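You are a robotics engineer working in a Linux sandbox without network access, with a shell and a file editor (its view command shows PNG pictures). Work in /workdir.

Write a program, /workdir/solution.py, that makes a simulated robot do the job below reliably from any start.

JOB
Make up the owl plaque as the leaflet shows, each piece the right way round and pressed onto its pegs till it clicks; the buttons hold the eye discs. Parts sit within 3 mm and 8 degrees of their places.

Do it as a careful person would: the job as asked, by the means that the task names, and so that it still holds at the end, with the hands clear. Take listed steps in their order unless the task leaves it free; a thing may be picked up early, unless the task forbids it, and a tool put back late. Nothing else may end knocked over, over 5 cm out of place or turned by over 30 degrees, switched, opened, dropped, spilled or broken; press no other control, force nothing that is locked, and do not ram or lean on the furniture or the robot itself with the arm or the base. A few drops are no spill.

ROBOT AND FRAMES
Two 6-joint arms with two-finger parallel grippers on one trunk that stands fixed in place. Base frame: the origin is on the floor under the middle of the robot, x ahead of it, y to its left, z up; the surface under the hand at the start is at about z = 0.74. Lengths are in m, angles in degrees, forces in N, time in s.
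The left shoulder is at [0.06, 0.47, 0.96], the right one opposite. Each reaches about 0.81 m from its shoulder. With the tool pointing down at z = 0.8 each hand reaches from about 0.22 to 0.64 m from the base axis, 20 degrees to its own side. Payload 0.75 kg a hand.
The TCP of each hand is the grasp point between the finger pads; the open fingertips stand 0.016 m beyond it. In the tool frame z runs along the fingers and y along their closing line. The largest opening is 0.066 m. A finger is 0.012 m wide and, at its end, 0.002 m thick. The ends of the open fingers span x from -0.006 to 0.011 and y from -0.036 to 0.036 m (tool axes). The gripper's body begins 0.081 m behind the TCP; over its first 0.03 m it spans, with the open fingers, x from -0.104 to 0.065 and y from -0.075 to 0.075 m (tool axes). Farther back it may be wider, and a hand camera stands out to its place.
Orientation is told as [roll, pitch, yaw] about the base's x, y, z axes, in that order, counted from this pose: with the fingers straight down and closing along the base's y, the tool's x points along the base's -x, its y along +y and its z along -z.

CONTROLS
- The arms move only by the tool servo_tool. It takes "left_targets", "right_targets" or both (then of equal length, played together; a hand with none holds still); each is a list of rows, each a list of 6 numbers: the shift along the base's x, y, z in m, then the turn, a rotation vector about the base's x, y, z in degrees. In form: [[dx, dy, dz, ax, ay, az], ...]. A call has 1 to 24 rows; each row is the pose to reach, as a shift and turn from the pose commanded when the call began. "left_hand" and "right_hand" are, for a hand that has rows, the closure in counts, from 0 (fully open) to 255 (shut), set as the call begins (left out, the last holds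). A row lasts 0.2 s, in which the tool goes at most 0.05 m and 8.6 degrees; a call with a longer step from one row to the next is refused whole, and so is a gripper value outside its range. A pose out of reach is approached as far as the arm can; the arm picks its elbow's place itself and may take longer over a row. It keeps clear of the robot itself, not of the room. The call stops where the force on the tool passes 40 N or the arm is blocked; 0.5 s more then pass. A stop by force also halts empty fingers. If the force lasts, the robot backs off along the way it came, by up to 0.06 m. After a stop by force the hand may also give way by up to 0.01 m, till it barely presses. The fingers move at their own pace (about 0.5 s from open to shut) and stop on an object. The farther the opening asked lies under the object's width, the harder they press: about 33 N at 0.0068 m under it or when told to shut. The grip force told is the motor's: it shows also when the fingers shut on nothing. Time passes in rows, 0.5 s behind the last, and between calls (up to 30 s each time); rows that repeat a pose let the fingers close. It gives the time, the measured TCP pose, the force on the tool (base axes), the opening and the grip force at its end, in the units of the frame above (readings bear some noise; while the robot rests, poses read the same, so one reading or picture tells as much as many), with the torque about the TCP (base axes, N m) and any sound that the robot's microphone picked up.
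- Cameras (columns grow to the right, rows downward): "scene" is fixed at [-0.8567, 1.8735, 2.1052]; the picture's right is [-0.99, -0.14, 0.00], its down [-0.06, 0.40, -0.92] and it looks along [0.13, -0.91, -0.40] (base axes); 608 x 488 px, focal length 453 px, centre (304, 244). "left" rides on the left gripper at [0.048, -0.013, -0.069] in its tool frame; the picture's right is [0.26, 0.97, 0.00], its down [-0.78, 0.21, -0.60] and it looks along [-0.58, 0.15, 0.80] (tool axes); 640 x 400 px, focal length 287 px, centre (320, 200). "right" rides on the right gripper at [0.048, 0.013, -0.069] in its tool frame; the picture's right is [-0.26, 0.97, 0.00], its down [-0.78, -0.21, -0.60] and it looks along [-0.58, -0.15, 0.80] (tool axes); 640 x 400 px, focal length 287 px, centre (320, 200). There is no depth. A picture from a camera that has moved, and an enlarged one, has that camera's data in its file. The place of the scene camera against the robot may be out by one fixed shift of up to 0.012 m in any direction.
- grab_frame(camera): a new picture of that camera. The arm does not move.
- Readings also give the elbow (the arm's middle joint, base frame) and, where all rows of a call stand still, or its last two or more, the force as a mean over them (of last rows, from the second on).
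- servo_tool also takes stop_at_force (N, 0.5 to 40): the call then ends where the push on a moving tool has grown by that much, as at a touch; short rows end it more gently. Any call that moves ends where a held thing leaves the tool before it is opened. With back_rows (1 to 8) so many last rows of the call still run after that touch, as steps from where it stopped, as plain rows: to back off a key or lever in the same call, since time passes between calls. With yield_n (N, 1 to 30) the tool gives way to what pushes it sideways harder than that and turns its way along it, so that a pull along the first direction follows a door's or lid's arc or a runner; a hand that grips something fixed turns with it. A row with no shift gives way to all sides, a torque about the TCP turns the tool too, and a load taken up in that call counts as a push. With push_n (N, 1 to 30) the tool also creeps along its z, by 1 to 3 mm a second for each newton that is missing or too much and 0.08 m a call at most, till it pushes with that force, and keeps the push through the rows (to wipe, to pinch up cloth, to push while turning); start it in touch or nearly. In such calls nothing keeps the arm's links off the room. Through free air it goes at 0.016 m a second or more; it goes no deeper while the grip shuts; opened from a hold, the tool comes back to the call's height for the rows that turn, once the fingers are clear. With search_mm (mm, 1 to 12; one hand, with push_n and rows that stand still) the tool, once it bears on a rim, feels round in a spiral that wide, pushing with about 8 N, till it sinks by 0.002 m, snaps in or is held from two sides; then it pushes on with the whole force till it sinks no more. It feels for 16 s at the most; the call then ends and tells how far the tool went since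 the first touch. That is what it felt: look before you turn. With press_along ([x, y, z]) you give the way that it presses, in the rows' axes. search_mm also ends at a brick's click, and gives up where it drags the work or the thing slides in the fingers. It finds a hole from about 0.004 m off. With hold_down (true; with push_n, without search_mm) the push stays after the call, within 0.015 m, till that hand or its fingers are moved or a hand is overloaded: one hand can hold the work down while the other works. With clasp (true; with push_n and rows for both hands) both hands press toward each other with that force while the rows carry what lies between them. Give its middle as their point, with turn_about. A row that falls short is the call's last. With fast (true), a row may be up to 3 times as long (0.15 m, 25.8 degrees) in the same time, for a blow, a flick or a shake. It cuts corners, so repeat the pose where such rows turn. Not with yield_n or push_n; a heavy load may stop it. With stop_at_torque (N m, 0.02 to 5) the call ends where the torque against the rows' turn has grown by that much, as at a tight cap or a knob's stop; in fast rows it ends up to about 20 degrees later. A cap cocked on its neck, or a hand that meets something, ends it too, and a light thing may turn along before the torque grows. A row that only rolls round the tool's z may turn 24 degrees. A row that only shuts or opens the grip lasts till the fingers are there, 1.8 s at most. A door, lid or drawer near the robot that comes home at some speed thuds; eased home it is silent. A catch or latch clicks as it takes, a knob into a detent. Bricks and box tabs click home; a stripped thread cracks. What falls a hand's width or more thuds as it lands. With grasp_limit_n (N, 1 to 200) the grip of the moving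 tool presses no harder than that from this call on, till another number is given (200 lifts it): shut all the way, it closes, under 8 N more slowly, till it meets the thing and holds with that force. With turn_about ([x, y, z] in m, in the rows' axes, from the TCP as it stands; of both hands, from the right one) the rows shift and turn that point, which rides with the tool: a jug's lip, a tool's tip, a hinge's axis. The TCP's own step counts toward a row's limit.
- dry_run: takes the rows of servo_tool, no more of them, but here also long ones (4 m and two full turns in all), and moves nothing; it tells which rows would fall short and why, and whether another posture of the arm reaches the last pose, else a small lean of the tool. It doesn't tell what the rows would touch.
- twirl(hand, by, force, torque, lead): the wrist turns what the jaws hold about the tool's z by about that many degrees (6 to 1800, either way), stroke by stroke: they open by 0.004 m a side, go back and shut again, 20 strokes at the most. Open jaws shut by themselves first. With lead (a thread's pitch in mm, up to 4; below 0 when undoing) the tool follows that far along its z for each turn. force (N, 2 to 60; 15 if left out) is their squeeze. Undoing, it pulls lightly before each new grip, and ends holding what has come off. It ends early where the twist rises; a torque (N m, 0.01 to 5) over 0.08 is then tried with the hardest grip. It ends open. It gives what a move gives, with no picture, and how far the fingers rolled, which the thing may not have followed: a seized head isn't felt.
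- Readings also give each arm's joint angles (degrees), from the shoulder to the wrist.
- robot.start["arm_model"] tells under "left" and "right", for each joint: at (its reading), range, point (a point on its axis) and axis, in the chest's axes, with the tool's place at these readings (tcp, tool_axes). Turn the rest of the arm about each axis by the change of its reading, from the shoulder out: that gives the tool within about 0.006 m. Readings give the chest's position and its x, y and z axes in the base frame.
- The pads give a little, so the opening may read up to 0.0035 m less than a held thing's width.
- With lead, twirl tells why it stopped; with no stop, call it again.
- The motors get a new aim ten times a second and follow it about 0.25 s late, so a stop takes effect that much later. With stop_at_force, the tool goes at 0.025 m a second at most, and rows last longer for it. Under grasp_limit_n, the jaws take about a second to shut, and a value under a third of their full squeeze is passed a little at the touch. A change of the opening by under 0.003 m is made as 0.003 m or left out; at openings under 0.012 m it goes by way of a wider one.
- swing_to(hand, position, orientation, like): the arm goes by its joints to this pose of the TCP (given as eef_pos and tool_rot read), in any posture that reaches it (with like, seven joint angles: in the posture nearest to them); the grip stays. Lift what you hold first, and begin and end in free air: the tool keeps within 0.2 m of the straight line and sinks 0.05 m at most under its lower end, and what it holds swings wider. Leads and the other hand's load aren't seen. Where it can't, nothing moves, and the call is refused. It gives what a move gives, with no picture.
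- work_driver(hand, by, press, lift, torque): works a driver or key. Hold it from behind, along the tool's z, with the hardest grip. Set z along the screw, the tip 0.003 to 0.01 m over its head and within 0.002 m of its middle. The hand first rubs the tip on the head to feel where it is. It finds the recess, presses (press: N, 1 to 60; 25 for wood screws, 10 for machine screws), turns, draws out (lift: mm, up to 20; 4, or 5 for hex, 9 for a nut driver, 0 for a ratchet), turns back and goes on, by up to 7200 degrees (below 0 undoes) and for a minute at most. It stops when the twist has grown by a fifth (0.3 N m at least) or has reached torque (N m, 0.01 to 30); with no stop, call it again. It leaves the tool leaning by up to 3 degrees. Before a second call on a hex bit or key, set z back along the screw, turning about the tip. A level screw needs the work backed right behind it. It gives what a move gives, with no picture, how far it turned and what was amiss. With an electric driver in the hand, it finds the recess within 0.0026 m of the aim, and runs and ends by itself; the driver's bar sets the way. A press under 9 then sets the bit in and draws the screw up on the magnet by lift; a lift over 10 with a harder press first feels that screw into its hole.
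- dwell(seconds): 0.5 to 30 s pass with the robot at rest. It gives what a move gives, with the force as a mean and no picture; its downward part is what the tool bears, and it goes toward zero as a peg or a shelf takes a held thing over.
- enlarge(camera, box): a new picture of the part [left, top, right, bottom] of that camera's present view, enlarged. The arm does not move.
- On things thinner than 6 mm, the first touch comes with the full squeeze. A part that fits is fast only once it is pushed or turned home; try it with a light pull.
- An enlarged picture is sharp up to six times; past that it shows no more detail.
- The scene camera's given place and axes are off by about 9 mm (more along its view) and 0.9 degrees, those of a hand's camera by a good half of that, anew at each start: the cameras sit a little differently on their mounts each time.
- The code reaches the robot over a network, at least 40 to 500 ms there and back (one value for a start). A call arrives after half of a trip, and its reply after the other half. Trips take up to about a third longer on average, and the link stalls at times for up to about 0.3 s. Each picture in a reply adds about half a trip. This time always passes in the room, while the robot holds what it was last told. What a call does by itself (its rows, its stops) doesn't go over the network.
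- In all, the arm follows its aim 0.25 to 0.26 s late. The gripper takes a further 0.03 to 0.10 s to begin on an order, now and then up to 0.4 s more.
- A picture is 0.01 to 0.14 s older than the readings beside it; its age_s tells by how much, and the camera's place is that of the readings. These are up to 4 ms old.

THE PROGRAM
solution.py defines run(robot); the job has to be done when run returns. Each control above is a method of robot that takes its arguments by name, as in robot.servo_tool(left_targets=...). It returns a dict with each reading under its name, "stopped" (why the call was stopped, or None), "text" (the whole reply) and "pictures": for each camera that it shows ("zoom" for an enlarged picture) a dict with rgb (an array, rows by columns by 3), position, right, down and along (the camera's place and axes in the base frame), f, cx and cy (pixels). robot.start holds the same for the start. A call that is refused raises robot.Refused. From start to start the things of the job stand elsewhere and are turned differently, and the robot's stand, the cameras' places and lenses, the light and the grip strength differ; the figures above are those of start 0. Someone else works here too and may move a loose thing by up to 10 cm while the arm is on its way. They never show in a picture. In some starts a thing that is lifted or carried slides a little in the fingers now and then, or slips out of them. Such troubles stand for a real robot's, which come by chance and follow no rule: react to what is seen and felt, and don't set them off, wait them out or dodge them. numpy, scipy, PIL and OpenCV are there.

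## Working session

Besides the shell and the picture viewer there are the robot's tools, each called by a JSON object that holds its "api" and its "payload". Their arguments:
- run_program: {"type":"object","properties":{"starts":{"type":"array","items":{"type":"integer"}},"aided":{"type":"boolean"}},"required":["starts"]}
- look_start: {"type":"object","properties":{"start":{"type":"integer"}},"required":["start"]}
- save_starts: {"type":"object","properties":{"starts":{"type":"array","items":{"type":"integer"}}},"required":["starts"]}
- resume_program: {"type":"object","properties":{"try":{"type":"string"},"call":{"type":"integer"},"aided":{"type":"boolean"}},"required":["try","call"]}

Start 0 reads:
clock: 0.0
left_eef_pos: [0.3157, 0.1591, 1.068]
left_tool_rot: [0.7, 0.6, -0.1]
left_contact_force: [0.7, 0.5, 0.4]
left_torque: [-0.04, -0.02, -0.01]
left_gripper_width: 0.066
left_gripper_force: 0.0
left_joint angles: [50.6, 9.2, 0.0, 76.7, 0.0, 95.0, 50.4]
left_elbow: [0.1279, 0.3878, 1.247]
right_eef_pos: [0.3383, -0.0984, 0.9712]
right_tool_rot: [-0.7, 0.5, 0.3]
right_contact_force: [-0.5, -0.1, -0.2]
right_torque: [-0.01, 0.01, 0.02]
right_gripper_width: 0.066
right_gripper_force: 0.1
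right_joint angles: [53.1, 22.6, 0.0, 75.7, 0.1, 82.6, 52.8]
right_elbow: [0.162, -0.3342, 1.2141]
chest position: [0.0001, 0.0001, 0.96]
chest axes: [[1.0, 0.0004, 0.0], [-0.0004, 1.0, 0.0], [0.0, 0.0, 1.0]]
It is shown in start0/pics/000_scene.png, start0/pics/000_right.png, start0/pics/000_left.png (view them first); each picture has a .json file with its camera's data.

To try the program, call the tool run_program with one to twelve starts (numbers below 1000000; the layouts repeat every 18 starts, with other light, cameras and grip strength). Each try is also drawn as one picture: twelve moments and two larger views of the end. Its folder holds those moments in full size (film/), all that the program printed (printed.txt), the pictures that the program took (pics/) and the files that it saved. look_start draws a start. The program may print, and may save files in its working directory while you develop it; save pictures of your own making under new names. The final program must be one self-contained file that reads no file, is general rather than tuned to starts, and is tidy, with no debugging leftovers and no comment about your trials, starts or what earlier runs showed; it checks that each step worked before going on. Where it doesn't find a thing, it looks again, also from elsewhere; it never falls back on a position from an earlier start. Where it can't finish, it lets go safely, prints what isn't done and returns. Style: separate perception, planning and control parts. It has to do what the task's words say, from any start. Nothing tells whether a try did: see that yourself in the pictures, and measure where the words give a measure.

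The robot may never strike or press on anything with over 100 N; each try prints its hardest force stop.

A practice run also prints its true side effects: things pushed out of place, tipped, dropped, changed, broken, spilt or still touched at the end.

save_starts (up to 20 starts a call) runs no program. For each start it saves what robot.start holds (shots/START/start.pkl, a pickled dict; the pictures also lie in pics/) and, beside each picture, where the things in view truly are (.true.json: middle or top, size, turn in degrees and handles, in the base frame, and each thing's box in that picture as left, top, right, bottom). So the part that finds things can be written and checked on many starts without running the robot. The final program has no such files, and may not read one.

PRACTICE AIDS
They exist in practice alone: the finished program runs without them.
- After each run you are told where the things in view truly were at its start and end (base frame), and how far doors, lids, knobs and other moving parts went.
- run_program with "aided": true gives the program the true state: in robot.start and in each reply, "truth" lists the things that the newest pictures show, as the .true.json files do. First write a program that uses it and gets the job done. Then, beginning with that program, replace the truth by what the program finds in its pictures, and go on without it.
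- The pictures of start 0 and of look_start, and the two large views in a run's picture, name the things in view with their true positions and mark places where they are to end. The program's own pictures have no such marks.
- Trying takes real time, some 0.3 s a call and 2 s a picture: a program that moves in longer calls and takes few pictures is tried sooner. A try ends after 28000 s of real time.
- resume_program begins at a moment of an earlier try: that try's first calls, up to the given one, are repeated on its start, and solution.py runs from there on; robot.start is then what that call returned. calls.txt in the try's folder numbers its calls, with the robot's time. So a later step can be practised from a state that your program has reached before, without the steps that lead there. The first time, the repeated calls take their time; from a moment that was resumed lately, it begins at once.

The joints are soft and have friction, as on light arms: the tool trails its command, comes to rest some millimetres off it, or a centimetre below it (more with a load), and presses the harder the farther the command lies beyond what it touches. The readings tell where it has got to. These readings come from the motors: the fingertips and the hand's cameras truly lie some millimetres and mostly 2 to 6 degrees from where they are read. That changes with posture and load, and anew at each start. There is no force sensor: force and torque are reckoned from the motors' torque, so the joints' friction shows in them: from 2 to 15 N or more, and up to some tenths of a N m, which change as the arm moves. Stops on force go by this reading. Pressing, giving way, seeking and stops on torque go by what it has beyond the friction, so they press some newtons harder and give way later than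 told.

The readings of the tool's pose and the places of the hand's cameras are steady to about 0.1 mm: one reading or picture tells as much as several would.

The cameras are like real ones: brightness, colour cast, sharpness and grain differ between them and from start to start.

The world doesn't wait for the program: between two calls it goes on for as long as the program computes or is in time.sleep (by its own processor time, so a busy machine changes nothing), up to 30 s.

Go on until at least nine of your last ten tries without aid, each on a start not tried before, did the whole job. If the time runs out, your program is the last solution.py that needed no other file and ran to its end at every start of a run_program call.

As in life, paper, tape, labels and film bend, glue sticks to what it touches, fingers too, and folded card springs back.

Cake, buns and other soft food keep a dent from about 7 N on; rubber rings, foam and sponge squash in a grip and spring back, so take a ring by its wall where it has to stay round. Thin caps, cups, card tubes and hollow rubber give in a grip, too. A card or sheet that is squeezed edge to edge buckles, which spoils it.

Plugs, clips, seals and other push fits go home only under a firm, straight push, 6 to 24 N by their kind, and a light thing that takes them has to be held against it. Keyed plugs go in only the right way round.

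```bash
cd /workdir && ls -laR . | head -50 && for f in start0/pics/*.json; do echo $f; cat $f; echo; done; nproc; free -g; python3 -c "import cv2, scipy, numpy; print(cv2.__version__, scipy.__version__, numpy.__version__)"
```

```text
.:
total 16
drwxr-xr-x  4 agent agent 4096 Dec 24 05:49 .
drwxr-xr-x 22 root  root  4096 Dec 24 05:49 ..
drwxr-xr-x  2 agent agent 4096 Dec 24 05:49 pics
drwxr-xr-x  3 agent agent 4096 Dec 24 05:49 start0

./pics:
total 8
drwxr-xr-x 2 agent agent 4096 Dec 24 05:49 .
drwxr-xr-x 4 agent agent 4096 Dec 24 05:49 ..

./start0:
total 12
drwxr-xr-x 3 agent agent 4096 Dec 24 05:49 .
drwxr-xr-x 4 agent agent 4096 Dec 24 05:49 ..
drwxr-xr-x 2 agent agent 4096 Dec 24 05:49 pics

./start0/pics:
total 1116
drwxr-xr-x 2 agent agent   4096 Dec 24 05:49 .
drwxr-xr-x 3 agent agent   4096 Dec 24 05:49 ..
-rw-r--r-- 1 agent agent    198 Jan  1  1970 000_left.json
-rw-r--r-- 1 agent agent 336346 Jan  1  1970 000_left.png
-rw-r--r-- 1 agent agent    200 Jan  1  1970 000_right.json
-rw-r--r-- 1 agent agent 322981 Jan  1  1970 000_right.png
-rw-r--r-- 1 agent agent    199 Jan  1  1970 000_scene.json
-rw-r--r-- 1 agent agent 457486 Jan  1  1970 000_scene.png
start0/pics/000_left.json
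{"position": [0.2687, 0.1458, 1.1377], "right": [-0.2542, 0.9671, 0.0147], "down": [0.7824, 0.1966, 0.5909], "along": [0.5685, 0.1617, -0.8067], "f": 286.9, "cx": 320.0, "cy": 200.0, "age_s": 0.047}
start0/pics/000_right.json
{"position": [0.2917, -0.0852, 1.0408], "right": [0.2515, 0.9677, -0.0131], "down": [0.7825, -0.1953, 0.5913], "along": [0.5697, -0.1589, -0.8063], "f": 286.9, "cx": 320.0, "cy": 200.0, "age_s": 0.02}
start0/pics/000_scene.json
{"position": [-0.8567, 1.8735, 2.1052], "right": [-0.9901, -0.1406, 0.0], "down": [-0.0564, 0.3971, -0.916], "along": [0.1288, -0.9069, -0.4011], "f": 453.1, "cx": 304.0, "cy": 244.0, "age_s": 0.018}
2
               total        used        free      shared  buff/cache   available
Mem:               3           0           3           0           0           3
Swap:              0           0           0
4.12.0 1.16.1 2.3.5
```

View /workdir/start0/pics/000_scene.png

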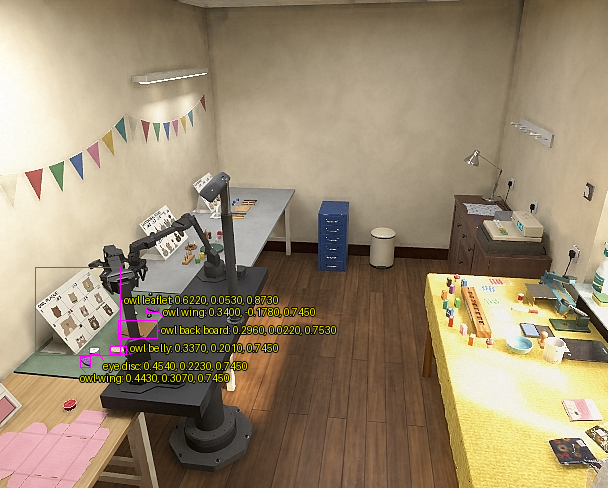

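View /workdir/start0/pics/000_right.png

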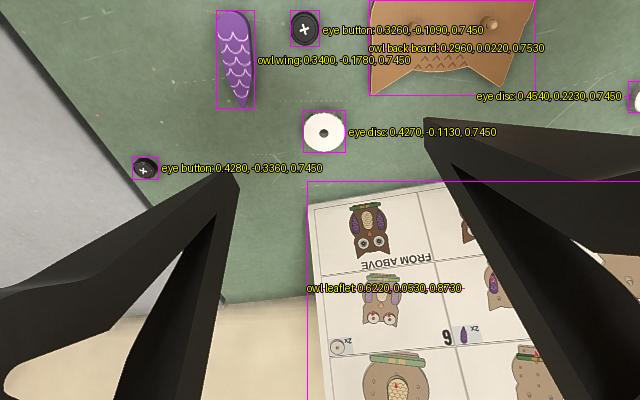

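View /workdir/start0/pics/000_left.png

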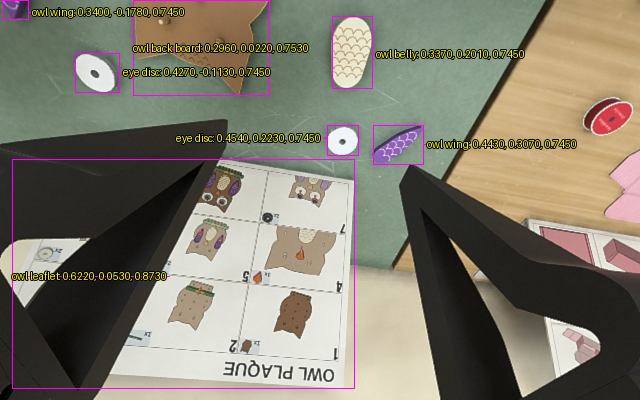

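{"api": "save_starts", "payload": {"starts": [0,1,2,3,4,5,6,7,8,9,10,11,12,13,14,15,16,17]}}

```text
shots/0: start.pkl, pics/000_scene.true.json, pics/000_right.true.json, pics/000_left.true.json
shots/1: start.pkl, pics/000_scene.true.json, pics/000_right.true.json, pics/000_left.true.json
shots/2: start.pkl, pics/000_scene.true.json, pics/000_right.true.json, pics/000_left.true.json
shots/3: start.pkl, pics/000_scene.true.json, pics/000_right.true.json, pics/000_left.true.json
shots/4: start.pkl, pics/000_scene.true.json, pics/000_right.true.json, pics/000_left.true.json
shots/5: start.pkl, pics/000_scene.true.json, pics/000_right.true.json, pics/000_left.true.json
shots/6: start.pkl, pics/000_scene.true.json, pics/000_right.true.json, pics/000_left.true.json
shots/7: start.pkl, pics/000_scene.true.json, pics/000_right.true.json, pics/000_left.true.json
shots/8: start.pkl, pics/000_scene.true.json, pics/000_right.true.json, pics/000_left.true.json
shots/9: start.pkl, pics/000_scene.true.json, pics/000_right.true.json, pics/000_left.true.json
shots/10: start.pkl, pics/000_scene.true.json, pics/000_right.true.json, pics/000_left.true.json
shots/11: start.pkl, pics/000_scene.true.json, pics/000_right.true.json, pics/000_left.true.json
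shots/12: start.pkl, pics/000_scene.true.json, pics/000_right.true.json, pics/000_left.true.json
shots/13: start.pkl, pics/000_scene.true.json, pics/000_right.true.json, pics/000_left.true.json
shots/14: start.pkl, pics/000_scene.true.json, pics/000_right.true.json, pics/000_left.true.json
shots/15: start.pkl, pics/000_scene.true.json, pics/000_right.true.json, pics/000_left.true.json
shots/16: start.pkl, pics/000_scene.true.json, pics/000_right.true.json, pics/000_left.true.json
shots/17: start.pkl, pics/000_scene.true.json, pics/000_right.true.json, pics/000_left.true.json
```

{"api": "look_start", "payload": {"start": 1}}

```text
clock: 0.0
left_eef_pos: [0.4045, 0.2575, 1.0149]
left_tool_rot: [0.3, 0.6, -0.1]
left_contact_force: [0.3, -0.1, -0.1]
left_torque: [-0.01, 0.01, -0.01]
left_gripper_width: 0.066
left_gripper_force: 0.0
left_joint angles: [31.6, 9.6, 0.0, 86.3, 0.1, 84.8, 31.4]
left_elbow: [0.1532, 0.413, 1.246]
right_eef_pos: [0.3433, -0.0788, 0.9698]
right_tool_rot: [-0.8, 0.6, 0.3]
right_contact_force: [-1.1, -0.2, 0.6]
right_torque: [0.0, 0.01, -0.04]
right_gripper_width: 0.066
right_gripper_force: 0.2
right_joint angles: [54.1, 26.7, 0.0, 69.3, 0.0, 85.0, 53.8]
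right_elbow: [0.1699, -0.3181, 1.201]
chest position: [-0.0001, 0.0001, 0.96]
chest axes: [[1.0, 0.0004, 0.0], [-0.0004, 1.0, 0.0], [0.0, 0.0, 1.0]]
pictures: runs/002_start1/pics/000_scene.png, runs/002_start1/pics/000_right.png, runs/002_start1/pics/000_left.png
```

```bash
cd /workdir && ls shots/0 shots/0/pics && for c in scene right left; do cat shots/0/pics/000_$c.true.json; echo; done; python3 -c "
import pickle
d=pickle.load(open('shots/0/start.pkl','rb'))
for k,v in d.items():
    if k=='pictures':
        for c,p in v.items(): print(c,{a:(b if a!='rgb' else b.shape) for a,b in p.items()})
    else: print(k,repr(v))
"
```

```text
shots/0:
pics
start.pkl

shots/0/pics:
000_left.json
000_left.png
000_left.true.json
000_right.json
000_right.png
000_right.true.json
000_scene.json
000_scene.png
000_scene.true.json
{"time_s": 0.0, "things": [{"name": "owl back board", "centre": [0.296, 0.022, 0.753], "size": [0.152, 0.223, 0.026], "yaw": -99.0, "tilt": 0, "foot_top_z": [0.74, 0.766], "box": [118, 320, 157, 338]}, {"name": "eye disc", "centre": [0.454, 0.223, 0.745], "size": [0.046, 0.045, 0.01], "yaw": -84.0, "tilt": 0, "foot_top_z": [0.74, 0.75], "box": [89, 347, 99, 354]}, {"name": "eye disc", "centre": [0.427, -0.113, 0.745], "size": [0.046, 0.045, 0.01], "yaw": 11.0, "tilt": 0, "foot_top_z": [0.74, 0.75]}, {"name": "owl belly", "centre": [0.337, 0.201, 0.745], "size": [0.048, 0.08, 0.011], "yaw": -84.0, "tilt": 0, "foot_top_z": [0.74, 0.751], "box": [110, 346, 126, 354]}, {"name": "owl wing", "centre": [0.443, 0.307, 0.745], "size": [0.028, 0.084, 0.011], "yaw": -127.0, "tilt": 0, "foot_top_z": [0.74, 0.751], "box": [80, 356, 90, 367]}, {"name": "owl wing", "centre": [0.34, -0.178, 0.745], "size": [0.028, 0.084, 0.011], "yaw": 76.0, "tilt": 0, "foot_top_z": [0.74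, 0.751], "box": [146, 307, 159, 312]}, {"name": "eye button", "centre": [0.428, -0.336, 0.745], "size": [0.026, 0.026, 0.01], "yaw": -80.0, "tilt": 0, "foot_top_z": [0.74, 0.75]}, {"name": "eye button", "centre": [0.326, -0.109, 0.745], "size": [0.026, 0.026, 0.01], "yaw": 138.0, "tilt": 0, "foot_top_z": [0.74, 0.75]}, {"name": "owl leaflet", "centre": [0.622, 0.053, 0.873], "size": [0.42, 0.193, 0.265], "yaw": -89.0, "tilt": 0, "foot_top_z": [0.74, 1.005], "box": [35, 267, 120, 355]}]}
{"time_s": 0.0, "things": [{"name": "owl back board", "centre": [0.296, 0.022, 0.753], "size": [0.152, 0.223, 0.026], "yaw": -99.0, "tilt": 0, "foot_top_z": [0.74, 0.766], "box": [369, 0, 535, 95]}, {"name": "eye disc", "centre": [0.454, 0.223, 0.745], "size": [0.046, 0.045, 0.01], "yaw": -84.0, "tilt": 0, "foot_top_z": [0.74, 0.75], "box": [628, 81, 640, 112]}, {"name": "eye disc", "centre": [0.427, -0.113, 0.745], "size": [0.046, 0.045, 0.01], "yaw": 11.0, "tilt": 0, "foot_top_z": [0.74, 0.75], "box": [303, 110, 345, 152]}, {"name": "owl belly", "centre": [0.337, 0.201, 0.745], "size": [0.048, 0.08, 0.011], "yaw": -84.0, "tilt": 0, "foot_top_z": [0.74, 0.751]}, {"name": "owl wing", "centre": [0.443, 0.307, 0.745], "size": [0.028, 0.084, 0.011], "yaw": -127.0, "tilt": 0, "foot_top_z": [0.74, 0.751]}, {"name": "owl wing", "centre": [0.34, -0.178, 0.745], "size": [0.028, 0.084, 0.011], "yaw": 76.0, "tilt": 0, "foot_top_z": [0.74, 0.751], "box": [216, 10, 254, 108]}, {"name": "eye button", "centre": [0.428, -0.336, 0.745], "size": [0.026, 0.026, 0.01], "yaw": -80.0, "tilt": 0, "foot_top_z": [0.74, 0.75], "box": [132, 157, 158, 179]}, {"name": "eye button", "centre": [0.326, -0.109, 0.745], "size": [0.026, 0.026, 0.01], "yaw": 138.0, "tilt": 0, "foot_top_z": [0.74, 0.75], "box": [290, 10, 319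, 46]}, {"name": "owl leaflet", "centre": [0.622, 0.053, 0.873], "size": [0.42, 0.193, 0.265], "yaw": -89.0, "tilt": 0, "foot_top_z": [0.74, 1.005], "box": [307, 181, 640, 400]}]}
{"time_s": 0.0, "things": [{"name": "owl back board", "centre": [0.296, 0.022, 0.753], "size": [0.152, 0.223, 0.026], "yaw": -99.0, "tilt": 0, "foot_top_z": [0.74, 0.766], "box": [133, 0, 269, 95]}, {"name": "eye disc", "centre": [0.454, 0.223, 0.745], "size": [0.046, 0.045, 0.01], "yaw": -84.0, "tilt": 0, "foot_top_z": [0.74, 0.75], "box": [327, 125, 358, 155]}, {"name": "eye disc", "centre": [0.427, -0.113, 0.745], "size": [0.046, 0.045, 0.01], "yaw": 11.0, "tilt": 0, "foot_top_z": [0.74, 0.75], "box": [75, 53, 119, 92]}, {"name": "owl belly", "centre": [0.337, 0.201, 0.745], "size": [0.048, 0.08, 0.011], "yaw": -84.0, "tilt": 0, "foot_top_z": [0.74, 0.751], "box": [332, 16, 372, 88]}, {"name": "owl wing", "centre": [0.443, 0.307, 0.745], "size": [0.028, 0.084, 0.011], "yaw": -127.0, "tilt": 0, "foot_top_z": [0.74, 0.751], "box": [373, 125, 423, 164]}, {"name": "owl wing", "centre": [0.34, -0.178, 0.745], "size": [0.028, 0.084, 0.011], "yaw": 76.0, "tilt": 0, "foot_top_z": [0.74, 0.751], "box": [2, 0, 28, 19]}, {"name": "eye button", "centre": [0.428, -0.336, 0.745], "size": [0.026, 0.026, 0.01], "yaw": -80.0, "tilt": 0, "foot_top_z": [0.74, 0.75]}, {"name": "eye button", "centre": [0.326, -0.109, 0.745], "size": [0.026, 0.026, 0.01], "yaw": 138.0, "tilt": 0, "foot_top_z": [0.74, 0.75]}, {"name": "owl leaflet", "centre": [0.622, 0.053, 0.873], "size": [0.42, 0.193, 0.265], "yaw": -89.0, "tilt": 0, "foot_top_z": [0.74, 1.005], "box": [12, 159, 354, 388]}]}
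stopped None
text 'clock: 0.0\nleft_eef_pos: [0.3157, 0.1591, 1.068]\nleft_tool_rot: [0.7, 0.6, -0.1]\nleft_contact_force: [0.7, 0.5, 0.4]\nleft_torque: [-0.04, -0.02, -0.01]\nleft_gripper_width: 0.066\nleft_gripper_force: 0.0\nleft_joint angles: [50.6, 9.2, 0.0, 76.7, 0.0, 95.0, 50.4]\nleft_elbow: [0.1279, 0.3878, 1.247]\nright_eef_pos: [0.3383, -0.0984, 0.9712]\nright_tool_rot: [-0.7, 0.5, 0.3]\nright_contact_force: [-0.5, -0.1, -0.2]\nright_torque: [-0.01, 0.01, 0.02]\nright_gripper_width: 0.066\nright_gripper_force: 0.1\nright_joint angles: [53.1, 22.6, 0.0, 75.7, 0.1, 82.6, 52.8]\nright_elbow: [0.162, -0.3342, 1.2141]\nchest position: [0.0001, 0.0001, 0.96]\nchest axes: [[1.0, 0.0004, 0.0], [-0.0004, 1.0, 0.0], [0.0, 0.0, 1.0]]'
clock 0.0
left_eef_pos [0.3157, 0.1591, 1.068]
left_tool_rot [0.7, 0.6, -0.1]
left_contact_force [0.7, 0.5, 0.4]
left_torque [-0.04, -0.02, -0.01]
left_gripper_width 0.066
left_gripper_force 0.0
left_joint angles [50.6, 9.2, 0.0, 76.7, 0.0, 95.0, 50.4]
left_elbow [0.1279, 0.3878, 1.247]
right_eef_pos [0.3383, -0.0984, 0.9712]
right_tool_rot [-0.7, 0.5, 0.3]
right_contact_force [-0.5, -0.1, -0.2]
right_torque [-0.01, 0.01, 0.02]
right_gripper_width 0.066
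right_gripper_force 0.1
right_joint angles [53.1, 22.6, 0.0, 75.7, 0.1, 82.6, 52.8]
right_elbow [0.162, -0.3342, 1.2141]
chest position [0.0001, 0.0001, 0.96]
chest axes [[1.0, 0.0004, 0.0], [-0.0004, 1.0, 0.0], [0.0, 0.0, 1.0]]
scene {'position': array([-0.8567,  1.8735,  2.1052]), 'right': array([-0.9901, -0.1406,  0.    ]), 'down': array([-0.0564,  0.3971, -0.916 ]), 'along': array([ 0.1288, -0.9069, -0.4011]), 'f': 453.1, 'cx': 304.0, 'cy': 244.0, 'age_s': 0.018, 'rgb': (488, 608, 3)}
right {'position': array([ 0.2917, -0.0852,  1.0408]), 'right': array([ 0.2515,  0.9677, -0.0131]), 'down': array([ 0.7825, -0.1953,  0.5913]), 'along': array([ 0.5697, -0.1589, -0.8063]), 'f': 286.9, 'cx': 320.0, 'cy': 200.0, 'age_s': 0.02, 'rgb': (400, 640, 3)}
left {'position': array([0.2687, 0.1458, 1.1377]), 'right': array([-0.2542,  0.9671,  0.0147]), 'down': array([0.7824, 0.1966, 0.5909]), 'along': array([ 0.5685,  0.1617, -0.8067]), 'f': 286.9, 'cx': 320.0, 'cy': 200.0, 'age_s': 0.047, 'rgb': (400, 640, 3)}
arm_model {'left': {'at': [50.55, 9.21, 0.0, 76.75, 0.04, 94.98, 50.38], 'range': [[-175.0, 175.0], [-104.0, 70.0], [0.0, 0.0], [2.0, 178.0], [-175.0, 175.0], [-105.0, 126.0], [-175.0, 175.0]], 'point': [[0.06, 0.47, -0.048], [0.06, 0.47, 0.0], [0.06, 0.47, 0.0], [0.1279, 0.3875, 0.2866], [0.2546, 0.2335, 0.3007], [0.318, 0.1564, 0.3077], [0.3169, 0.1577, 0.203]], 'axis': [[0.0, 0.0, -1.0], [0.7722, 0.6354, 0.0], [0.0, 0.0, 0.0], [0.7722, 0.6354, 0.0], [-0.6338, 0.7703, -0.0704], [0.7722, 0.6353, -0.0007], [0.011, -0.0122, 0.9999]], 'slides': [False, False, False, False, False, False, False], 'tcp': [0.3159, 0.1589, 0.108], 'tool_axes': [[-0.9999, 0.0022, 0.0102], [0.0023, 0.9999, 0.0122], [-0.0102, 0.0122, -0.9999]]}, 'right': {'at': [53.14, 22.59, 0.0, 75.69, 0.08, 82.6, 52.85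], 'range': [[-175.0, 175.0], [-104.0, 70.0], [0.0, 0.0], [2.0, 178.0], [-175.0, 175.0], [-105.0, 126.0], [-175.0, 175.0]], 'point': [[0.06, -0.47, -0.0481], [0.06, -0.47, 0.0], [0.06, -0.47, 0.0], [0.1621, -0.3338, 0.2541], [0.2808, -0.1755, 0.2253], [0.3402, -0.0963, 0.2109], [0.3391, -0.0975, 0.1062]], 'axis': [[0.0, 0.0, 1.0], [-0.8001, 0.5999, 0.0], [0.0, 0.0, 0.0], [-0.8001, 0.5999, 0.0], [0.5936, 0.7917, -0.1441], [-0.8, 0.6, 0.0013], [-0.0103, -0.0115, -0.9999]], 'slides': [False, False, False, False, False, False, False], 'tcp': [0.3382, -0.0986, 0.0112], 'tool_axes': [[-0.9999, -0.0041, 0.0095], [-0.0042, 0.9999, -0.0114], [-0.0095, -0.0115, -0.9999]]}}
```

View /workdir/runs/002_start1/pics/000_scene.png

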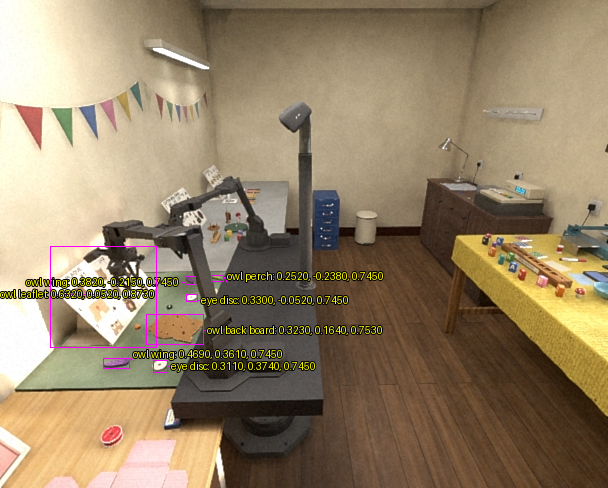

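View /workdir/runs/002_start1/pics/000_right.png

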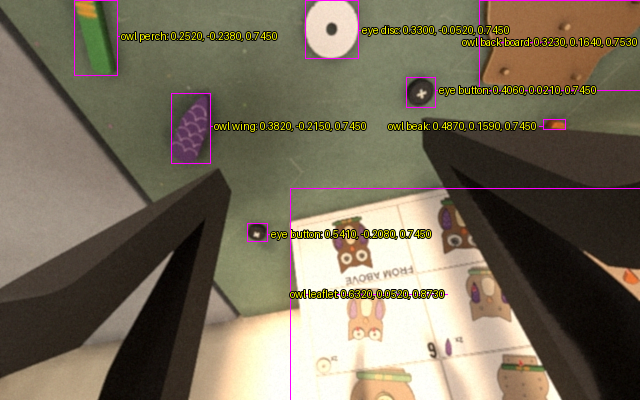

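View /workdir/runs/002_start1/pics/000_left.png

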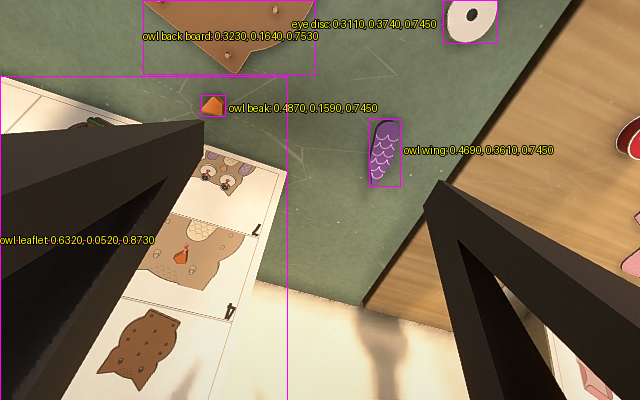

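```bash
cd /workdir && cat > /tmp/tab.py <<'E'
import json,pickle
for s in range(18):
    d=pickle.load(open(f'shots/{s}/start.pkl','rb'))
    T=json.load(open(f'shots/{s}/pics/000_scene.true.json'))['things']
    print('== start',s,'L',d['left_eef_pos'],'R',d['right_eef_pos'],'chest',d['chest position'],d['chest axes'][0], 'f',d['pictures']['left']['f'],d['pictures']['right']['f'], 'scene', d['pictures']['scene']['position'])
    for t in T:
        print('   ',t['name'].ljust(15),t['centre'],t['size'],t['yaw'],t['tilt'], {k:v for k,v in t.items() if k not in ('name','centre','size','yaw','tilt','box','foot_top_z')})
E
python3 /tmp/tab.py
mkdir -p /tmp/v; python3 - <<'E'
from PIL import Image
for k in range(3):
    im=Image.new('RGB',(640*3,400*4))
    for i in range(6):
        s=k*6+i
        for j,c in enumerate(['right','left']):
            im.paste(Image.open(f'/workdir/shots/{s}/pics/000_{c}.png'),((i%3)*640,((i//3)*2+j)*400))
    im.save(f'/tmp/v/sheet{k}.png')
E
```

```text
== start 0 L [0.3157, 0.1591, 1.068] R [0.3383, -0.0984, 0.9712] chest [0.0001, 0.0001, 0.96] [1.0, 0.0004, 0.0] f 286.9 286.9 scene [-0.8567  1.8735  2.1052]
    owl back board  [0.296, 0.022, 0.753] [0.152, 0.223, 0.026] -99.0 0 {}
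    eye disc        [0.454, 0.223, 0.745] [0.046, 0.045, 0.01] -84.0 0 {}
    eye disc        [0.427, -0.113, 0.745] [0.046, 0.045, 0.01] 11.0 0 {}
    owl belly       [0.337, 0.201, 0.745] [0.048, 0.08, 0.011] -84.0 0 {}
    owl wing        [0.443, 0.307, 0.745] [0.028, 0.084, 0.011] -127.0 0 {}
    owl wing        [0.34, -0.178, 0.745] [0.028, 0.084, 0.011] 76.0 0 {}
    eye button      [0.428, -0.336, 0.745] [0.026, 0.026, 0.01] -80.0 0 {}
    eye button      [0.326, -0.109, 0.745] [0.026, 0.026, 0.01] 138.0 0 {}
    owl leaflet     [0.622, 0.053, 0.873] [0.42, 0.193, 0.265] -89.0 0 {}
== start 1 L [0.4045, 0.2575, 1.0149] R [0.3433, -0.0788, 0.9698] chest [-0.0001, 0.0001, 0.96] [1.0, 0.0004, 0.0] f 286.9 286.9 scene [-0.1667  1.2309  1.5827]
    owl back board  [0.323, 0.164, 0.753] [0.152, 0.223, 0.026] 71.0 0 {}
    eye disc        [0.311, 0.374, 0.745] [0.046, 0.045, 0.01] 169.0 0 {}
    eye disc        [0.33, -0.052, 0.745] [0.046, 0.045, 0.01] 157.0 0 {}
    owl perch       [0.252, -0.238, 0.745] [0.13, 0.016, 0.011] 155.0 0 {}
    owl beak        [0.487, 0.159, 0.745] [0.021, 0.026, 0.011] 35.0 0 {}
    owl wing        [0.469, 0.361, 0.745] [0.028, 0.084, 0.011] 103.0 0 {}
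    owl wing        [0.382, -0.215, 0.745] [0.028, 0.084, 0.011] -136.0 0 {}
    eye button      [0.541, -0.208, 0.745] [0.026, 0.026, 0.01] -35.0 0 {}
    eye button      [0.406, 0.021, 0.745] [0.026, 0.026, 0.01] -129.0 0 {}
    owl leaflet     [0.632, 0.052, 0.873] [0.42, 0.193, 0.265] -90.0 0 {}
== start 2 L [0.382, 0.1668, 0.9857] R [0.3897, -0.1461, 0.9491] chest [0.0001, 0.0, 0.9599] [1.0, 0.0, 0.0] f 286.9 286.9 scene [-0.6368  1.9211  1.8918]
    owl back board  [0.339, -0.013, 0.753] [0.152, 0.223, 0.026] 80.0 0 {}
    eye disc        [0.464, 0.265, 0.745] [0.046, 0.045, 0.01] -163.0 0 {}
    eye disc        [0.517, -0.161, 0.745] [0.046, 0.045, 0.01] 105.0 0 {}
    owl perch       [0.373, -0.247, 0.745] [0.13, 0.016, 0.011] -121.0 0 {}
    owl belly       [0.449, 0.152, 0.745] [0.048, 0.08, 0.011] -166.0 0 {}
    owl beak        [0.33, 0.166, 0.745] [0.021, 0.026, 0.011] 173.0 0 {}
    owl wing        [0.551, 0.213, 0.745] [0.028, 0.084, 0.011] 177.0 0 {}
    owl wing        [0.357, -0.349, 0.745] [0.028, 0.084, 0.011] -82.0 0 {}
    eye button      [0.644, -0.285, 0.745] [0.026, 0.026, 0.01] -162.0 0 {}
    owl leaflet     [0.682, -0.03, 0.873] [0.42, 0.193, 0.265] -90.0 0 {}
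    bead box        [0.238, 0.485, 0.749] [0.056, 0.042, 0.018] -82.0 0 {}
    ribbon reel     [0.388, 0.535, 0.749] [0.05, 0.05, 0.018] -110.0 0 {}
== start 3 L [0.3124, 0.1657, 1.0547] R [0.2743, -0.0897, 1.0705] chest [0.0001, 0.0, 0.96] [1.0, 0.0, 0.0] f 286.9 286.9 scene [-0.0284  1.107   1.6117]
    owl back board  [0.38, 0.012, 0.753] [0.152, 0.223, 0.026] -90.0 0 {}
    eye disc        [0.347, 0.258, 0.745] [0.046, 0.045, 0.01] -118.0 0 {}
    eye disc        [0.292, -0.271, 0.745] [0.046, 0.045, 0.01] 53.0 0 {}
    owl perch       [0.375, -0.178, 0.745] [0.13, 0.016, 0.011] 29.0 0 {}
    owl belly       [0.377, 0.163, 0.745] [0.048, 0.08, 0.011] -141.0 0 {}
    owl beak        [0.505, 0.134, 0.745] [0.021, 0.026, 0.011] -177.0 0 {}
    owl wing        [0.456, 0.287, 0.745] [0.028, 0.084, 0.011] 118.0 0 {}
    owl wing        [0.504, -0.301, 0.745] [0.028, 0.084, 0.011] 28.0 0 {}
    eye button      [0.538, -0.136, 0.745] [0.026, 0.026, 0.01] -1.0 0 {}
    eye button      [0.531, -0.032, 0.745] [0.026, 0.026, 0.01] -179.0 0 {}
== start 4 L [0.3251, 0.1375, 1.036] R [0.3223, -0.1443, 1.041] chest [0.0001, 0.0001, 0.96] [1.0, 0.0, 0.0] f 286.9 286.9 scene [-0.6312  1.8579  2.0261]
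    owl back board  [0.399, 0.045, 0.753] [0.152, 0.223, 0.026] -101.0 0 {}
    eye disc        [0.567, -0.091, 0.745] [0.046, 0.045, 0.01] -1.0 0 {}
    eye disc        [0.483, -0.145, 0.745] [0.046, 0.045, 0.01] -6.0 0 {}
    owl perch       [0.649, -0.251, 0.745] [0.13, 0.016, 0.011] 24.0 0 {}
    owl belly       [0.351, 0.193, 0.745] [0.048, 0.08, 0.011] 77.0 0 {}
    owl beak        [0.544, 0.228, 0.745] [0.021, 0.026, 0.011] -170.0 0 {}
    owl wing        [0.455, 0.222, 0.745] [0.028, 0.084, 0.011] 5.0 0 {}
    owl wing        [0.422, -0.183, 0.745] [0.028, 0.084, 0.011] -7.0 0 {}
    eye button      [0.301, -0.277, 0.745] [0.026, 0.026, 0.01] -48.0 0 {}
    eye button      [0.527, -0.223, 0.745] [0.026, 0.026, 0.01] -40.0 0 {}
    owl leaflet     [0.719, 0.068, 0.873] [0.42, 0.193, 0.265] -94.0 0 {}
== start 5 L [0.3701, 0.2778, 1.0501] R [0.3489, -0.0475, 0.9978] chest [0.0001, 0.0, 0.9601] [1.0, 0.0004, 0.0] f 286.9 286.9 scene [-1.0431  1.4227  2.1815]
    owl back board  [0.318, 0.04, 0.753] [0.152, 0.223, 0.026] -79.0 0 {}
    eye disc        [0.411, 0.242, 0.745] [0.046, 0.045, 0.01] -142.0 0 {}
    eye disc        [0.237, -0.146, 0.745] [0.046, 0.045, 0.01] 124.0 0 {}
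    owl perch       [0.331, -0.201, 0.745] [0.13, 0.016, 0.011] -66.0 0 {}
    owl belly       [0.307, 0.261, 0.745] [0.048, 0.08, 0.011] -59.0 0 {}
    owl beak        [0.487, 0.271, 0.745] [0.021, 0.026, 0.011] 92.0 0 {}
    owl wing        [0.388, 0.354, 0.745] [0.028, 0.084, 0.011] 84.0 0 {}
    owl wing        [0.495, -0.22, 0.745] [0.028, 0.084, 0.011] 8.0 0 {}
    eye button      [0.245, -0.242, 0.745] [0.026, 0.026, 0.01] 41.0 0 {}
    eye button      [0.48, -0.06, 0.745] [0.026, 0.026, 0.01] 134.0 0 {}
    owl leaflet     [0.619, 0.086, 0.873] [0.42, 0.193, 0.265] -92.0 0 {}
    ribbon reel     [0.338, 0.585, 0.749] [0.05, 0.05, 0.018] -110.0 0 {}
== start 6 L [0.3469, 0.0615, 0.9947] R [0.3505, -0.2272, 1.0544] chest [0.0, 0.0001, 0.9601] [1.0, 0.0004, 0.0] f 286.9 286.9 scene [-0.7184  0.8798  2.3009]
    owl back board  [0.495, -0.12, 0.753] [0.152, 0.223, 0.026] -82.0 0 {}
    eye disc        [0.603, 0.198, 0.745] [0.046, 0.045, 0.01] -33.0 0 {}
    eye disc        [0.515, -0.314, 0.745] [0.046, 0.045, 0.01] -113.0 0 {}
    owl perch       [0.38, -0.294, 0.745] [0.13, 0.016, 0.011] 131.0 0 {}
    owl belly       [0.477, 0.186, 0.745] [0.048, 0.08, 0.011] 9.0 0 {}
    owl beak        [0.415, 0.055, 0.745] [0.021, 0.026, 0.011] -64.0 0 {}
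    owl wing        [0.349, 0.175, 0.745] [0.028, 0.084, 0.011] 10.0 0 {}
    owl wing        [0.407, -0.404, 0.745] [0.028, 0.084, 0.011] -134.0 0 {}
    eye button      [0.584, -0.317, 0.745] [0.026, 0.026, 0.01] -118.0 0 {}
    eye button      [0.607, -0.419, 0.745] [0.026, 0.026, 0.01] 151.0 0 {}
    bead box        [0.288, 0.385, 0.749] [0.056, 0.042, 0.018] -82.0 0 {}
== start 7 L [0.3473, 0.0573, 1.0232] R [0.3368, -0.2462, 1.076] chest [-0.0002, 0.0001, 0.96] [1.0, 0.0004, 0.0] f 286.9 286.9 scene [0.0048 1.1073 1.4562]
    owl back board  [0.375, -0.07, 0.753] [0.152, 0.223, 0.026] -86.0 0 {}
    eye disc        [0.582, 0.22, 0.745] [0.046, 0.045, 0.01] 133.0 0 {}
    eye disc        [0.422, -0.252, 0.745] [0.046, 0.045, 0.01] 5.0 0 {}
    owl perch       [0.272, -0.339, 0.745] [0.13, 0.016, 0.011] 124.0 0 {}
    owl belly       [0.376, 0.085, 0.745] [0.048, 0.08, 0.011] -24.0 0 {}
    owl beak        [0.498, 0.081, 0.745] [0.021, 0.026, 0.011] 158.0 0 {}
    owl wing        [0.405, 0.177, 0.745] [0.028, 0.084, 0.011] 96.0 0 {}
    owl wing        [0.433, -0.318, 0.745] [0.028, 0.084, 0.011] 104.0 0 {}
    eye button      [0.36, -0.295, 0.745] [0.026, 0.026, 0.01] -95.0 0 {}
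    eye button      [0.479, -0.242, 0.745] [0.026, 0.026, 0.01] -85.0 0 {}
    owl leaflet     [0.653, -0.098, 0.873] [0.42, 0.193, 0.265] -93.0 0 {}
== start 8 L [0.3396, 0.0948, 1.0274] R [0.3762, -0.1787, 0.9698] chest [0.0, -0.0001, 0.9601] [1.0, 0.0, 0.0] f 286.9 286.9 scene [-0.2263  1.4573  1.619 ]
    owl back board  [0.446, -0.03, 0.753] [0.152, 0.223, 0.026] -90.0 0 {}
    eye disc        [0.464, -0.165, 0.745] [0.046, 0.045, 0.01] -123.0 0 {}
    eye disc        [0.493, -0.353, 0.745] [0.046, 0.045, 0.01] 168.0 0 {}
    owl perch       [0.344, -0.245, 0.745] [0.13, 0.016, 0.011] -51.0 0 {}
    owl belly       [0.358, 0.123, 0.745] [0.048, 0.08, 0.011] -49.0 0 {}
    owl beak        [0.382, 0.248, 0.745] [0.021, 0.026, 0.011] -25.0 0 {}
    owl wing        [0.474, 0.195, 0.745] [0.028, 0.084, 0.011] 21.0 0 {}
    owl wing        [0.421, -0.375, 0.745] [0.028, 0.084, 0.011] -7.0 0 {}
    eye button      [0.372, -0.146, 0.745] [0.026, 0.026, 0.01] -70.0 0 {}
    eye button      [0.444, -0.271, 0.745] [0.026, 0.026, 0.01] -12.0 0 {}
    owl leaflet     [0.703, -0.086, 0.873] [0.42, 0.193, 0.265] -97.0 0 {}
== start 9 L [0.3647, 0.2025, 1.0324] R [0.3359, -0.1076, 0.9895] chest [0.0001, 0.0, 0.96] [1.0, 0.0, 0.0] f 286.9 286.9 scene [-0.2099  1.5318  1.6232]
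    owl back board  [0.339, -0.002, 0.753] [0.152, 0.223, 0.026] -100.0 0 {}
    eye disc        [0.446, 0.148, 0.745] [0.046, 0.045, 0.01] 40.0 0 {}
    eye disc        [0.321, -0.2, 0.745] [0.046, 0.045, 0.01] 151.0 0 {}
    owl perch       [0.279, -0.312, 0.745] [0.13, 0.016, 0.011] -163.0 0 {}
    owl belly       [0.326, 0.211, 0.745] [0.048, 0.08, 0.011] 97.0 0 {}
    owl beak        [0.39, 0.307, 0.745] [0.021, 0.026, 0.011] 162.0 0 {}
    owl wing        [0.458, 0.215, 0.745] [0.028, 0.084, 0.011] 90.0 0 {}
    owl wing        [0.518, -0.246, 0.745] [0.028, 0.084, 0.011] 98.0 0 {}
    eye button      [0.498, 0.022, 0.745] [0.026, 0.026, 0.01] -17.0 0 {}
    eye button      [0.539, -0.171, 0.745] [0.026, 0.026, 0.01] -142.0 0 {}
    owl leaflet     [0.626, 0.118, 0.873] [0.42, 0.193, 0.265] -90.0 0 {}
== start 10 L [0.352, 0.0203, 1.0136] R [0.3439, -0.3482, 1.0579] chest [0.0001, -0.0001, 0.96] [1.0, 0.0, 0.0] f 286.9 286.9 scene [-0.3206  1.2826  2.1677]
    owl back board  [0.396, -0.13, 0.753] [0.152, 0.223, 0.026] -90.0 0 {}
    eye disc        [0.453, 0.073, 0.745] [0.046, 0.045, 0.01] -121.0 0 {}
    eye disc        [0.288, -0.436, 0.745] [0.046, 0.045, 0.01] -31.0 0 {}
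    owl perch       [0.479, -0.372, 0.745] [0.13, 0.016, 0.011] -171.0 0 {}
    owl wing        [0.586, 0.149, 0.745] [0.028, 0.084, 0.011] 143.0 0 {}
    owl wing        [0.29, -0.267, 0.745] [0.028, 0.084, 0.011] 110.0 0 {}
    eye button      [0.393, -0.26, 0.745] [0.026, 0.026, 0.01] 82.0 0 {}
    eye button      [0.471, -0.251, 0.745] [0.026, 0.026, 0.01] 61.0 0 {}
    owl leaflet     [0.682, -0.13, 0.873] [0.42, 0.193, 0.265] -90.0 0 {}
== start 11 L [0.3372, 0.1036, 1.0456] R [0.3154, -0.1582, 1.0287] chest [0.0001, -0.0, 0.9599] [1.0, 0.0, 0.0] f 286.9 286.9 scene [-0.6046  0.9258  2.195 ]
    owl back board  [0.41, -0.027, 0.753] [0.152, 0.223, 0.026] 105.0 0 {}
    eye disc        [0.581, -0.229, 0.745] [0.046, 0.045, 0.01] 80.0 0 {}
    eye disc        [0.326, -0.25, 0.745] [0.046, 0.045, 0.01] -157.0 0 {}
    owl perch       [0.382, -0.376, 0.745] [0.13, 0.016, 0.011] 50.0 0 {}
    owl belly       [0.484, 0.208, 0.745] [0.048, 0.08, 0.011] 84.0 0 {}
    owl beak        [0.397, 0.23, 0.745] [0.021, 0.026, 0.011] 127.0 0 {}
    owl wing        [0.566, 0.145, 0.745] [0.028, 0.084, 0.011] 13.0 0 {}
    owl wing        [0.486, -0.288, 0.745] [0.028, 0.084, 0.011] -159.0 0 {}
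    eye button      [0.585, -0.091, 0.745] [0.026, 0.026, 0.01] -30.0 0 {}
    eye button      [0.411, -0.259, 0.745] [0.026, 0.026, 0.01] -84.0 0 {}
    bead box        [0.288, 0.435, 0.749] [0.056, 0.042, 0.018] -82.0 0 {}
== start 12 L [0.3464, 0.0637, 1.0221] R [0.4092, -0.2511, 0.9976] chest [-0.0002, -0.0001, 0.9601] [1.0, 0.0, 0.0] f 286.9 286.9 scene [-0.136  -0.0177  1.4631]
    owl back board  [0.361, -0.096, 0.753] [0.152, 0.223, 0.026] -81.0 0 {}
    eye disc        [0.452, 0.059, 0.745] [0.046, 0.045, 0.01] 95.0 0 {}
    eye disc        [0.45, -0.242, 0.745] [0.046, 0.045, 0.01] -56.0 0 {}
    owl perch       [0.28, -0.373, 0.745] [0.13, 0.016, 0.011] 72.0 0 {}
    owl belly       [0.349, 0.12, 0.745] [0.048, 0.08, 0.011] 129.0 0 {}
    owl beak        [0.508, 0.044, 0.745] [0.021, 0.026, 0.011] 12.0 0 {}
    owl wing        [0.485, 0.199, 0.745] [0.028, 0.084, 0.011] -33.0 0 {}
    owl wing        [0.492, -0.357, 0.745] [0.028, 0.084, 0.011] -148.0 0 {}
    eye button      [0.37, -0.358, 0.745] [0.026, 0.026, 0.01] -14.0 0 {}
    eye button      [0.528, -0.079, 0.745] [0.026, 0.026, 0.01] 15.0 0 {}
    owl leaflet     [0.668, -0.077, 0.873] [0.42, 0.193, 0.265] -91.0 0 {}
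== start 13 L [0.3522, 0.0156, 1.0229] R [0.3732, -0.4235, 1.0243] chest [0.0, -0.0001, 0.96] [1.0, 0.0, 0.0] f 286.9 286.9 scene [-0.9805  0.99    1.8711]
    owl back board  [0.383, -0.112, 0.753] [0.152, 0.223, 0.026] 111.0 0 {}
    eye disc        [0.442, 0.044, 0.745] [0.046, 0.045, 0.01] -113.0 0 {}
    eye disc        [0.377, -0.364, 0.745] [0.046, 0.045, 0.01] 154.0 0 {}
    owl perch       [0.303, -0.41, 0.745] [0.13, 0.016, 0.011] 73.0 0 {}
    owl belly       [0.27, 0.075, 0.745] [0.048, 0.08, 0.011] -61.0 0 {}
    owl beak        [0.299, 0.158, 0.745] [0.021, 0.026, 0.011] -36.0 0 {}
    owl wing        [0.42, 0.136, 0.745] [0.028, 0.084, 0.011] -124.0 0 {}
    owl wing        [0.469, -0.325, 0.745] [0.028, 0.084, 0.011] 8.0 0 {}
    eye button      [0.381, -0.451, 0.745] [0.026, 0.026, 0.01] -56.0 0 {}
    owl leaflet     [0.632, -0.13, 0.873] [0.42, 0.193, 0.265] -90.0 0 {}
== start 14 L [0.3549, 0.2204, 1.059] R [0.3269, -0.1328, 1.0399] chest [-0.0001, 0.0001, 0.9599] [1.0, 0.0, 0.0] f 286.9 286.9 scene [-0.1646  1.2499  1.7308]
    owl back board  [0.416, 0.055, 0.753] [0.152, 0.223, 0.026] -86.0 0 {}
    eye disc        [0.354, 0.331, 0.745] [0.046, 0.045, 0.01] 165.0 0 {}
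    eye disc        [0.337, -0.251, 0.745] [0.046, 0.045, 0.01] -29.0 0 {}
    owl perch       [0.409, -0.124, 0.745] [0.13, 0.016, 0.011] 83.0 0 {}
    owl belly       [0.595, 0.348, 0.745] [0.048, 0.08, 0.011] 154.0 0 {}
    owl beak        [0.396, 0.245, 0.745] [0.021, 0.026, 0.011] 152.0 0 {}
    owl wing        [0.472, 0.211, 0.745] [0.028, 0.084, 0.011] 14.0 0 {}
    owl wing        [0.661, -0.226, 0.745] [0.028, 0.084, 0.011] 73.0 0 {}
    eye button      [0.491, -0.138, 0.745] [0.026, 0.026, 0.01] -112.0 0 {}
    eye button      [0.481, -0.207, 0.745] [0.026, 0.026, 0.01] -6.0 0 {}
    owl leaflet     [0.682, 0.07, 0.873] [0.42, 0.193, 0.265] -90.0 0 {}
== start 15 L [0.2877, 0.0154, 1.0765] R [0.3821, -0.3905, 0.99] chest [0.0001, -0.0, 0.9599] [1.0, 0.0, 0.0] f 286.9 286.9 scene [-1.1267  1.3748  1.8569]
    owl back board  [0.303, -0.156, 0.753] [0.152, 0.223, 0.026] -82.0 0 {}
    eye disc        [0.295, 0.139, 0.745] [0.046, 0.045, 0.01] 108.0 0 {}
    eye disc        [0.372, -0.326, 0.745] [0.046, 0.045, 0.01] -37.0 0 {}
    owl belly       [0.404, 0.023, 0.745] [0.048, 0.08, 0.011] -168.0 0 {}
    owl beak        [0.563, 0.084, 0.745] [0.021, 0.026, 0.011] 93.0 0 {}
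    owl wing        [0.285, 0.041, 0.745] [0.028, 0.084, 0.011] -79.0 0 {}
    owl wing        [0.388, -0.459, 0.745] [0.028, 0.084, 0.011] 89.0 0 {}
    eye button      [0.375, -0.394, 0.745] [0.026, 0.026, 0.01] -40.0 0 {}
    owl leaflet     [0.61, -0.19, 0.873] [0.42, 0.193, 0.265] -86.0 0 {}
== start 16 L [0.3361, 0.1061, 0.9868] R [0.3386, -0.2448, 1.0077] chest [-0.0001, -0.0, 0.96] [1.0, 0.0004, 0.0] f 286.9 286.9 scene [-1.4417  0.9628  1.9336]
    owl back board  [0.38, -0.067, 0.753] [0.152, 0.223, 0.026] 93.0 0 {}
    eye disc        [0.269, 0.239, 0.745] [0.046, 0.045, 0.01] 151.0 0 {}
    eye disc        [0.352, -0.203, 0.745] [0.046, 0.045, 0.01] 99.0 0 {}
    owl belly       [0.312, 0.103, 0.745] [0.048, 0.08, 0.011] -177.0 0 {}
    owl beak        [0.397, 0.137, 0.745] [0.021, 0.026, 0.011] 97.0 0 {}
    owl wing        [0.477, 0.195, 0.745] [0.028, 0.084, 0.011] -125.0 0 {}
    owl wing        [0.36, -0.404, 0.745] [0.028, 0.084, 0.011] 140.0 0 {}
    eye button      [0.562, -0.393, 0.745] [0.026, 0.026, 0.01] -127.0 0 {}
    eye button      [0.471, -0.237, 0.745] [0.026, 0.026, 0.01] 114.0 0 {}
    owl leaflet     [0.629, -0.101, 0.873] [0.42, 0.193, 0.265] -90.0 0 {}
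    ribbon reel     [0.338, 0.485, 0.749] [0.05, 0.05, 0.018] -110.0 0 {}
== start 17 L [0.3651, 0.2027, 1.0351] R [0.2753, -0.0866, 1.0781] chest [0.0, -0.0, 0.96] [1.0, 0.0004, 0.0] f 286.9 286.9 scene [-0.2997  1.13    1.9943]
    owl back board  [0.356, 0.044, 0.753] [0.152, 0.223, 0.026] -105.0 0 {}
    eye disc        [0.505, -0.315, 0.745] [0.046, 0.045, 0.01] 58.0 0 {}
    owl perch       [0.423, -0.112, 0.745] [0.13, 0.016, 0.011] -14.0 0 {}
    owl belly       [0.344, 0.245, 0.745] [0.048, 0.08, 0.011] -31.0 0 {}
    owl beak        [0.429, 0.311, 0.745] [0.021, 0.026, 0.011] -149.0 0 {}
    owl wing        [0.531, 0.323, 0.745] [0.028, 0.084, 0.011] 124.0 0 {}
    owl wing        [0.225, -0.168, 0.745] [0.028, 0.084, 0.011] -53.0 0 {}
    eye button      [0.259, -0.305, 0.745] [0.026, 0.026, 0.01] -14.0 0 {}
    owl leaflet     [0.617, -0.034, 0.873] [0.42, 0.193, 0.265] -91.0 0 {}
```

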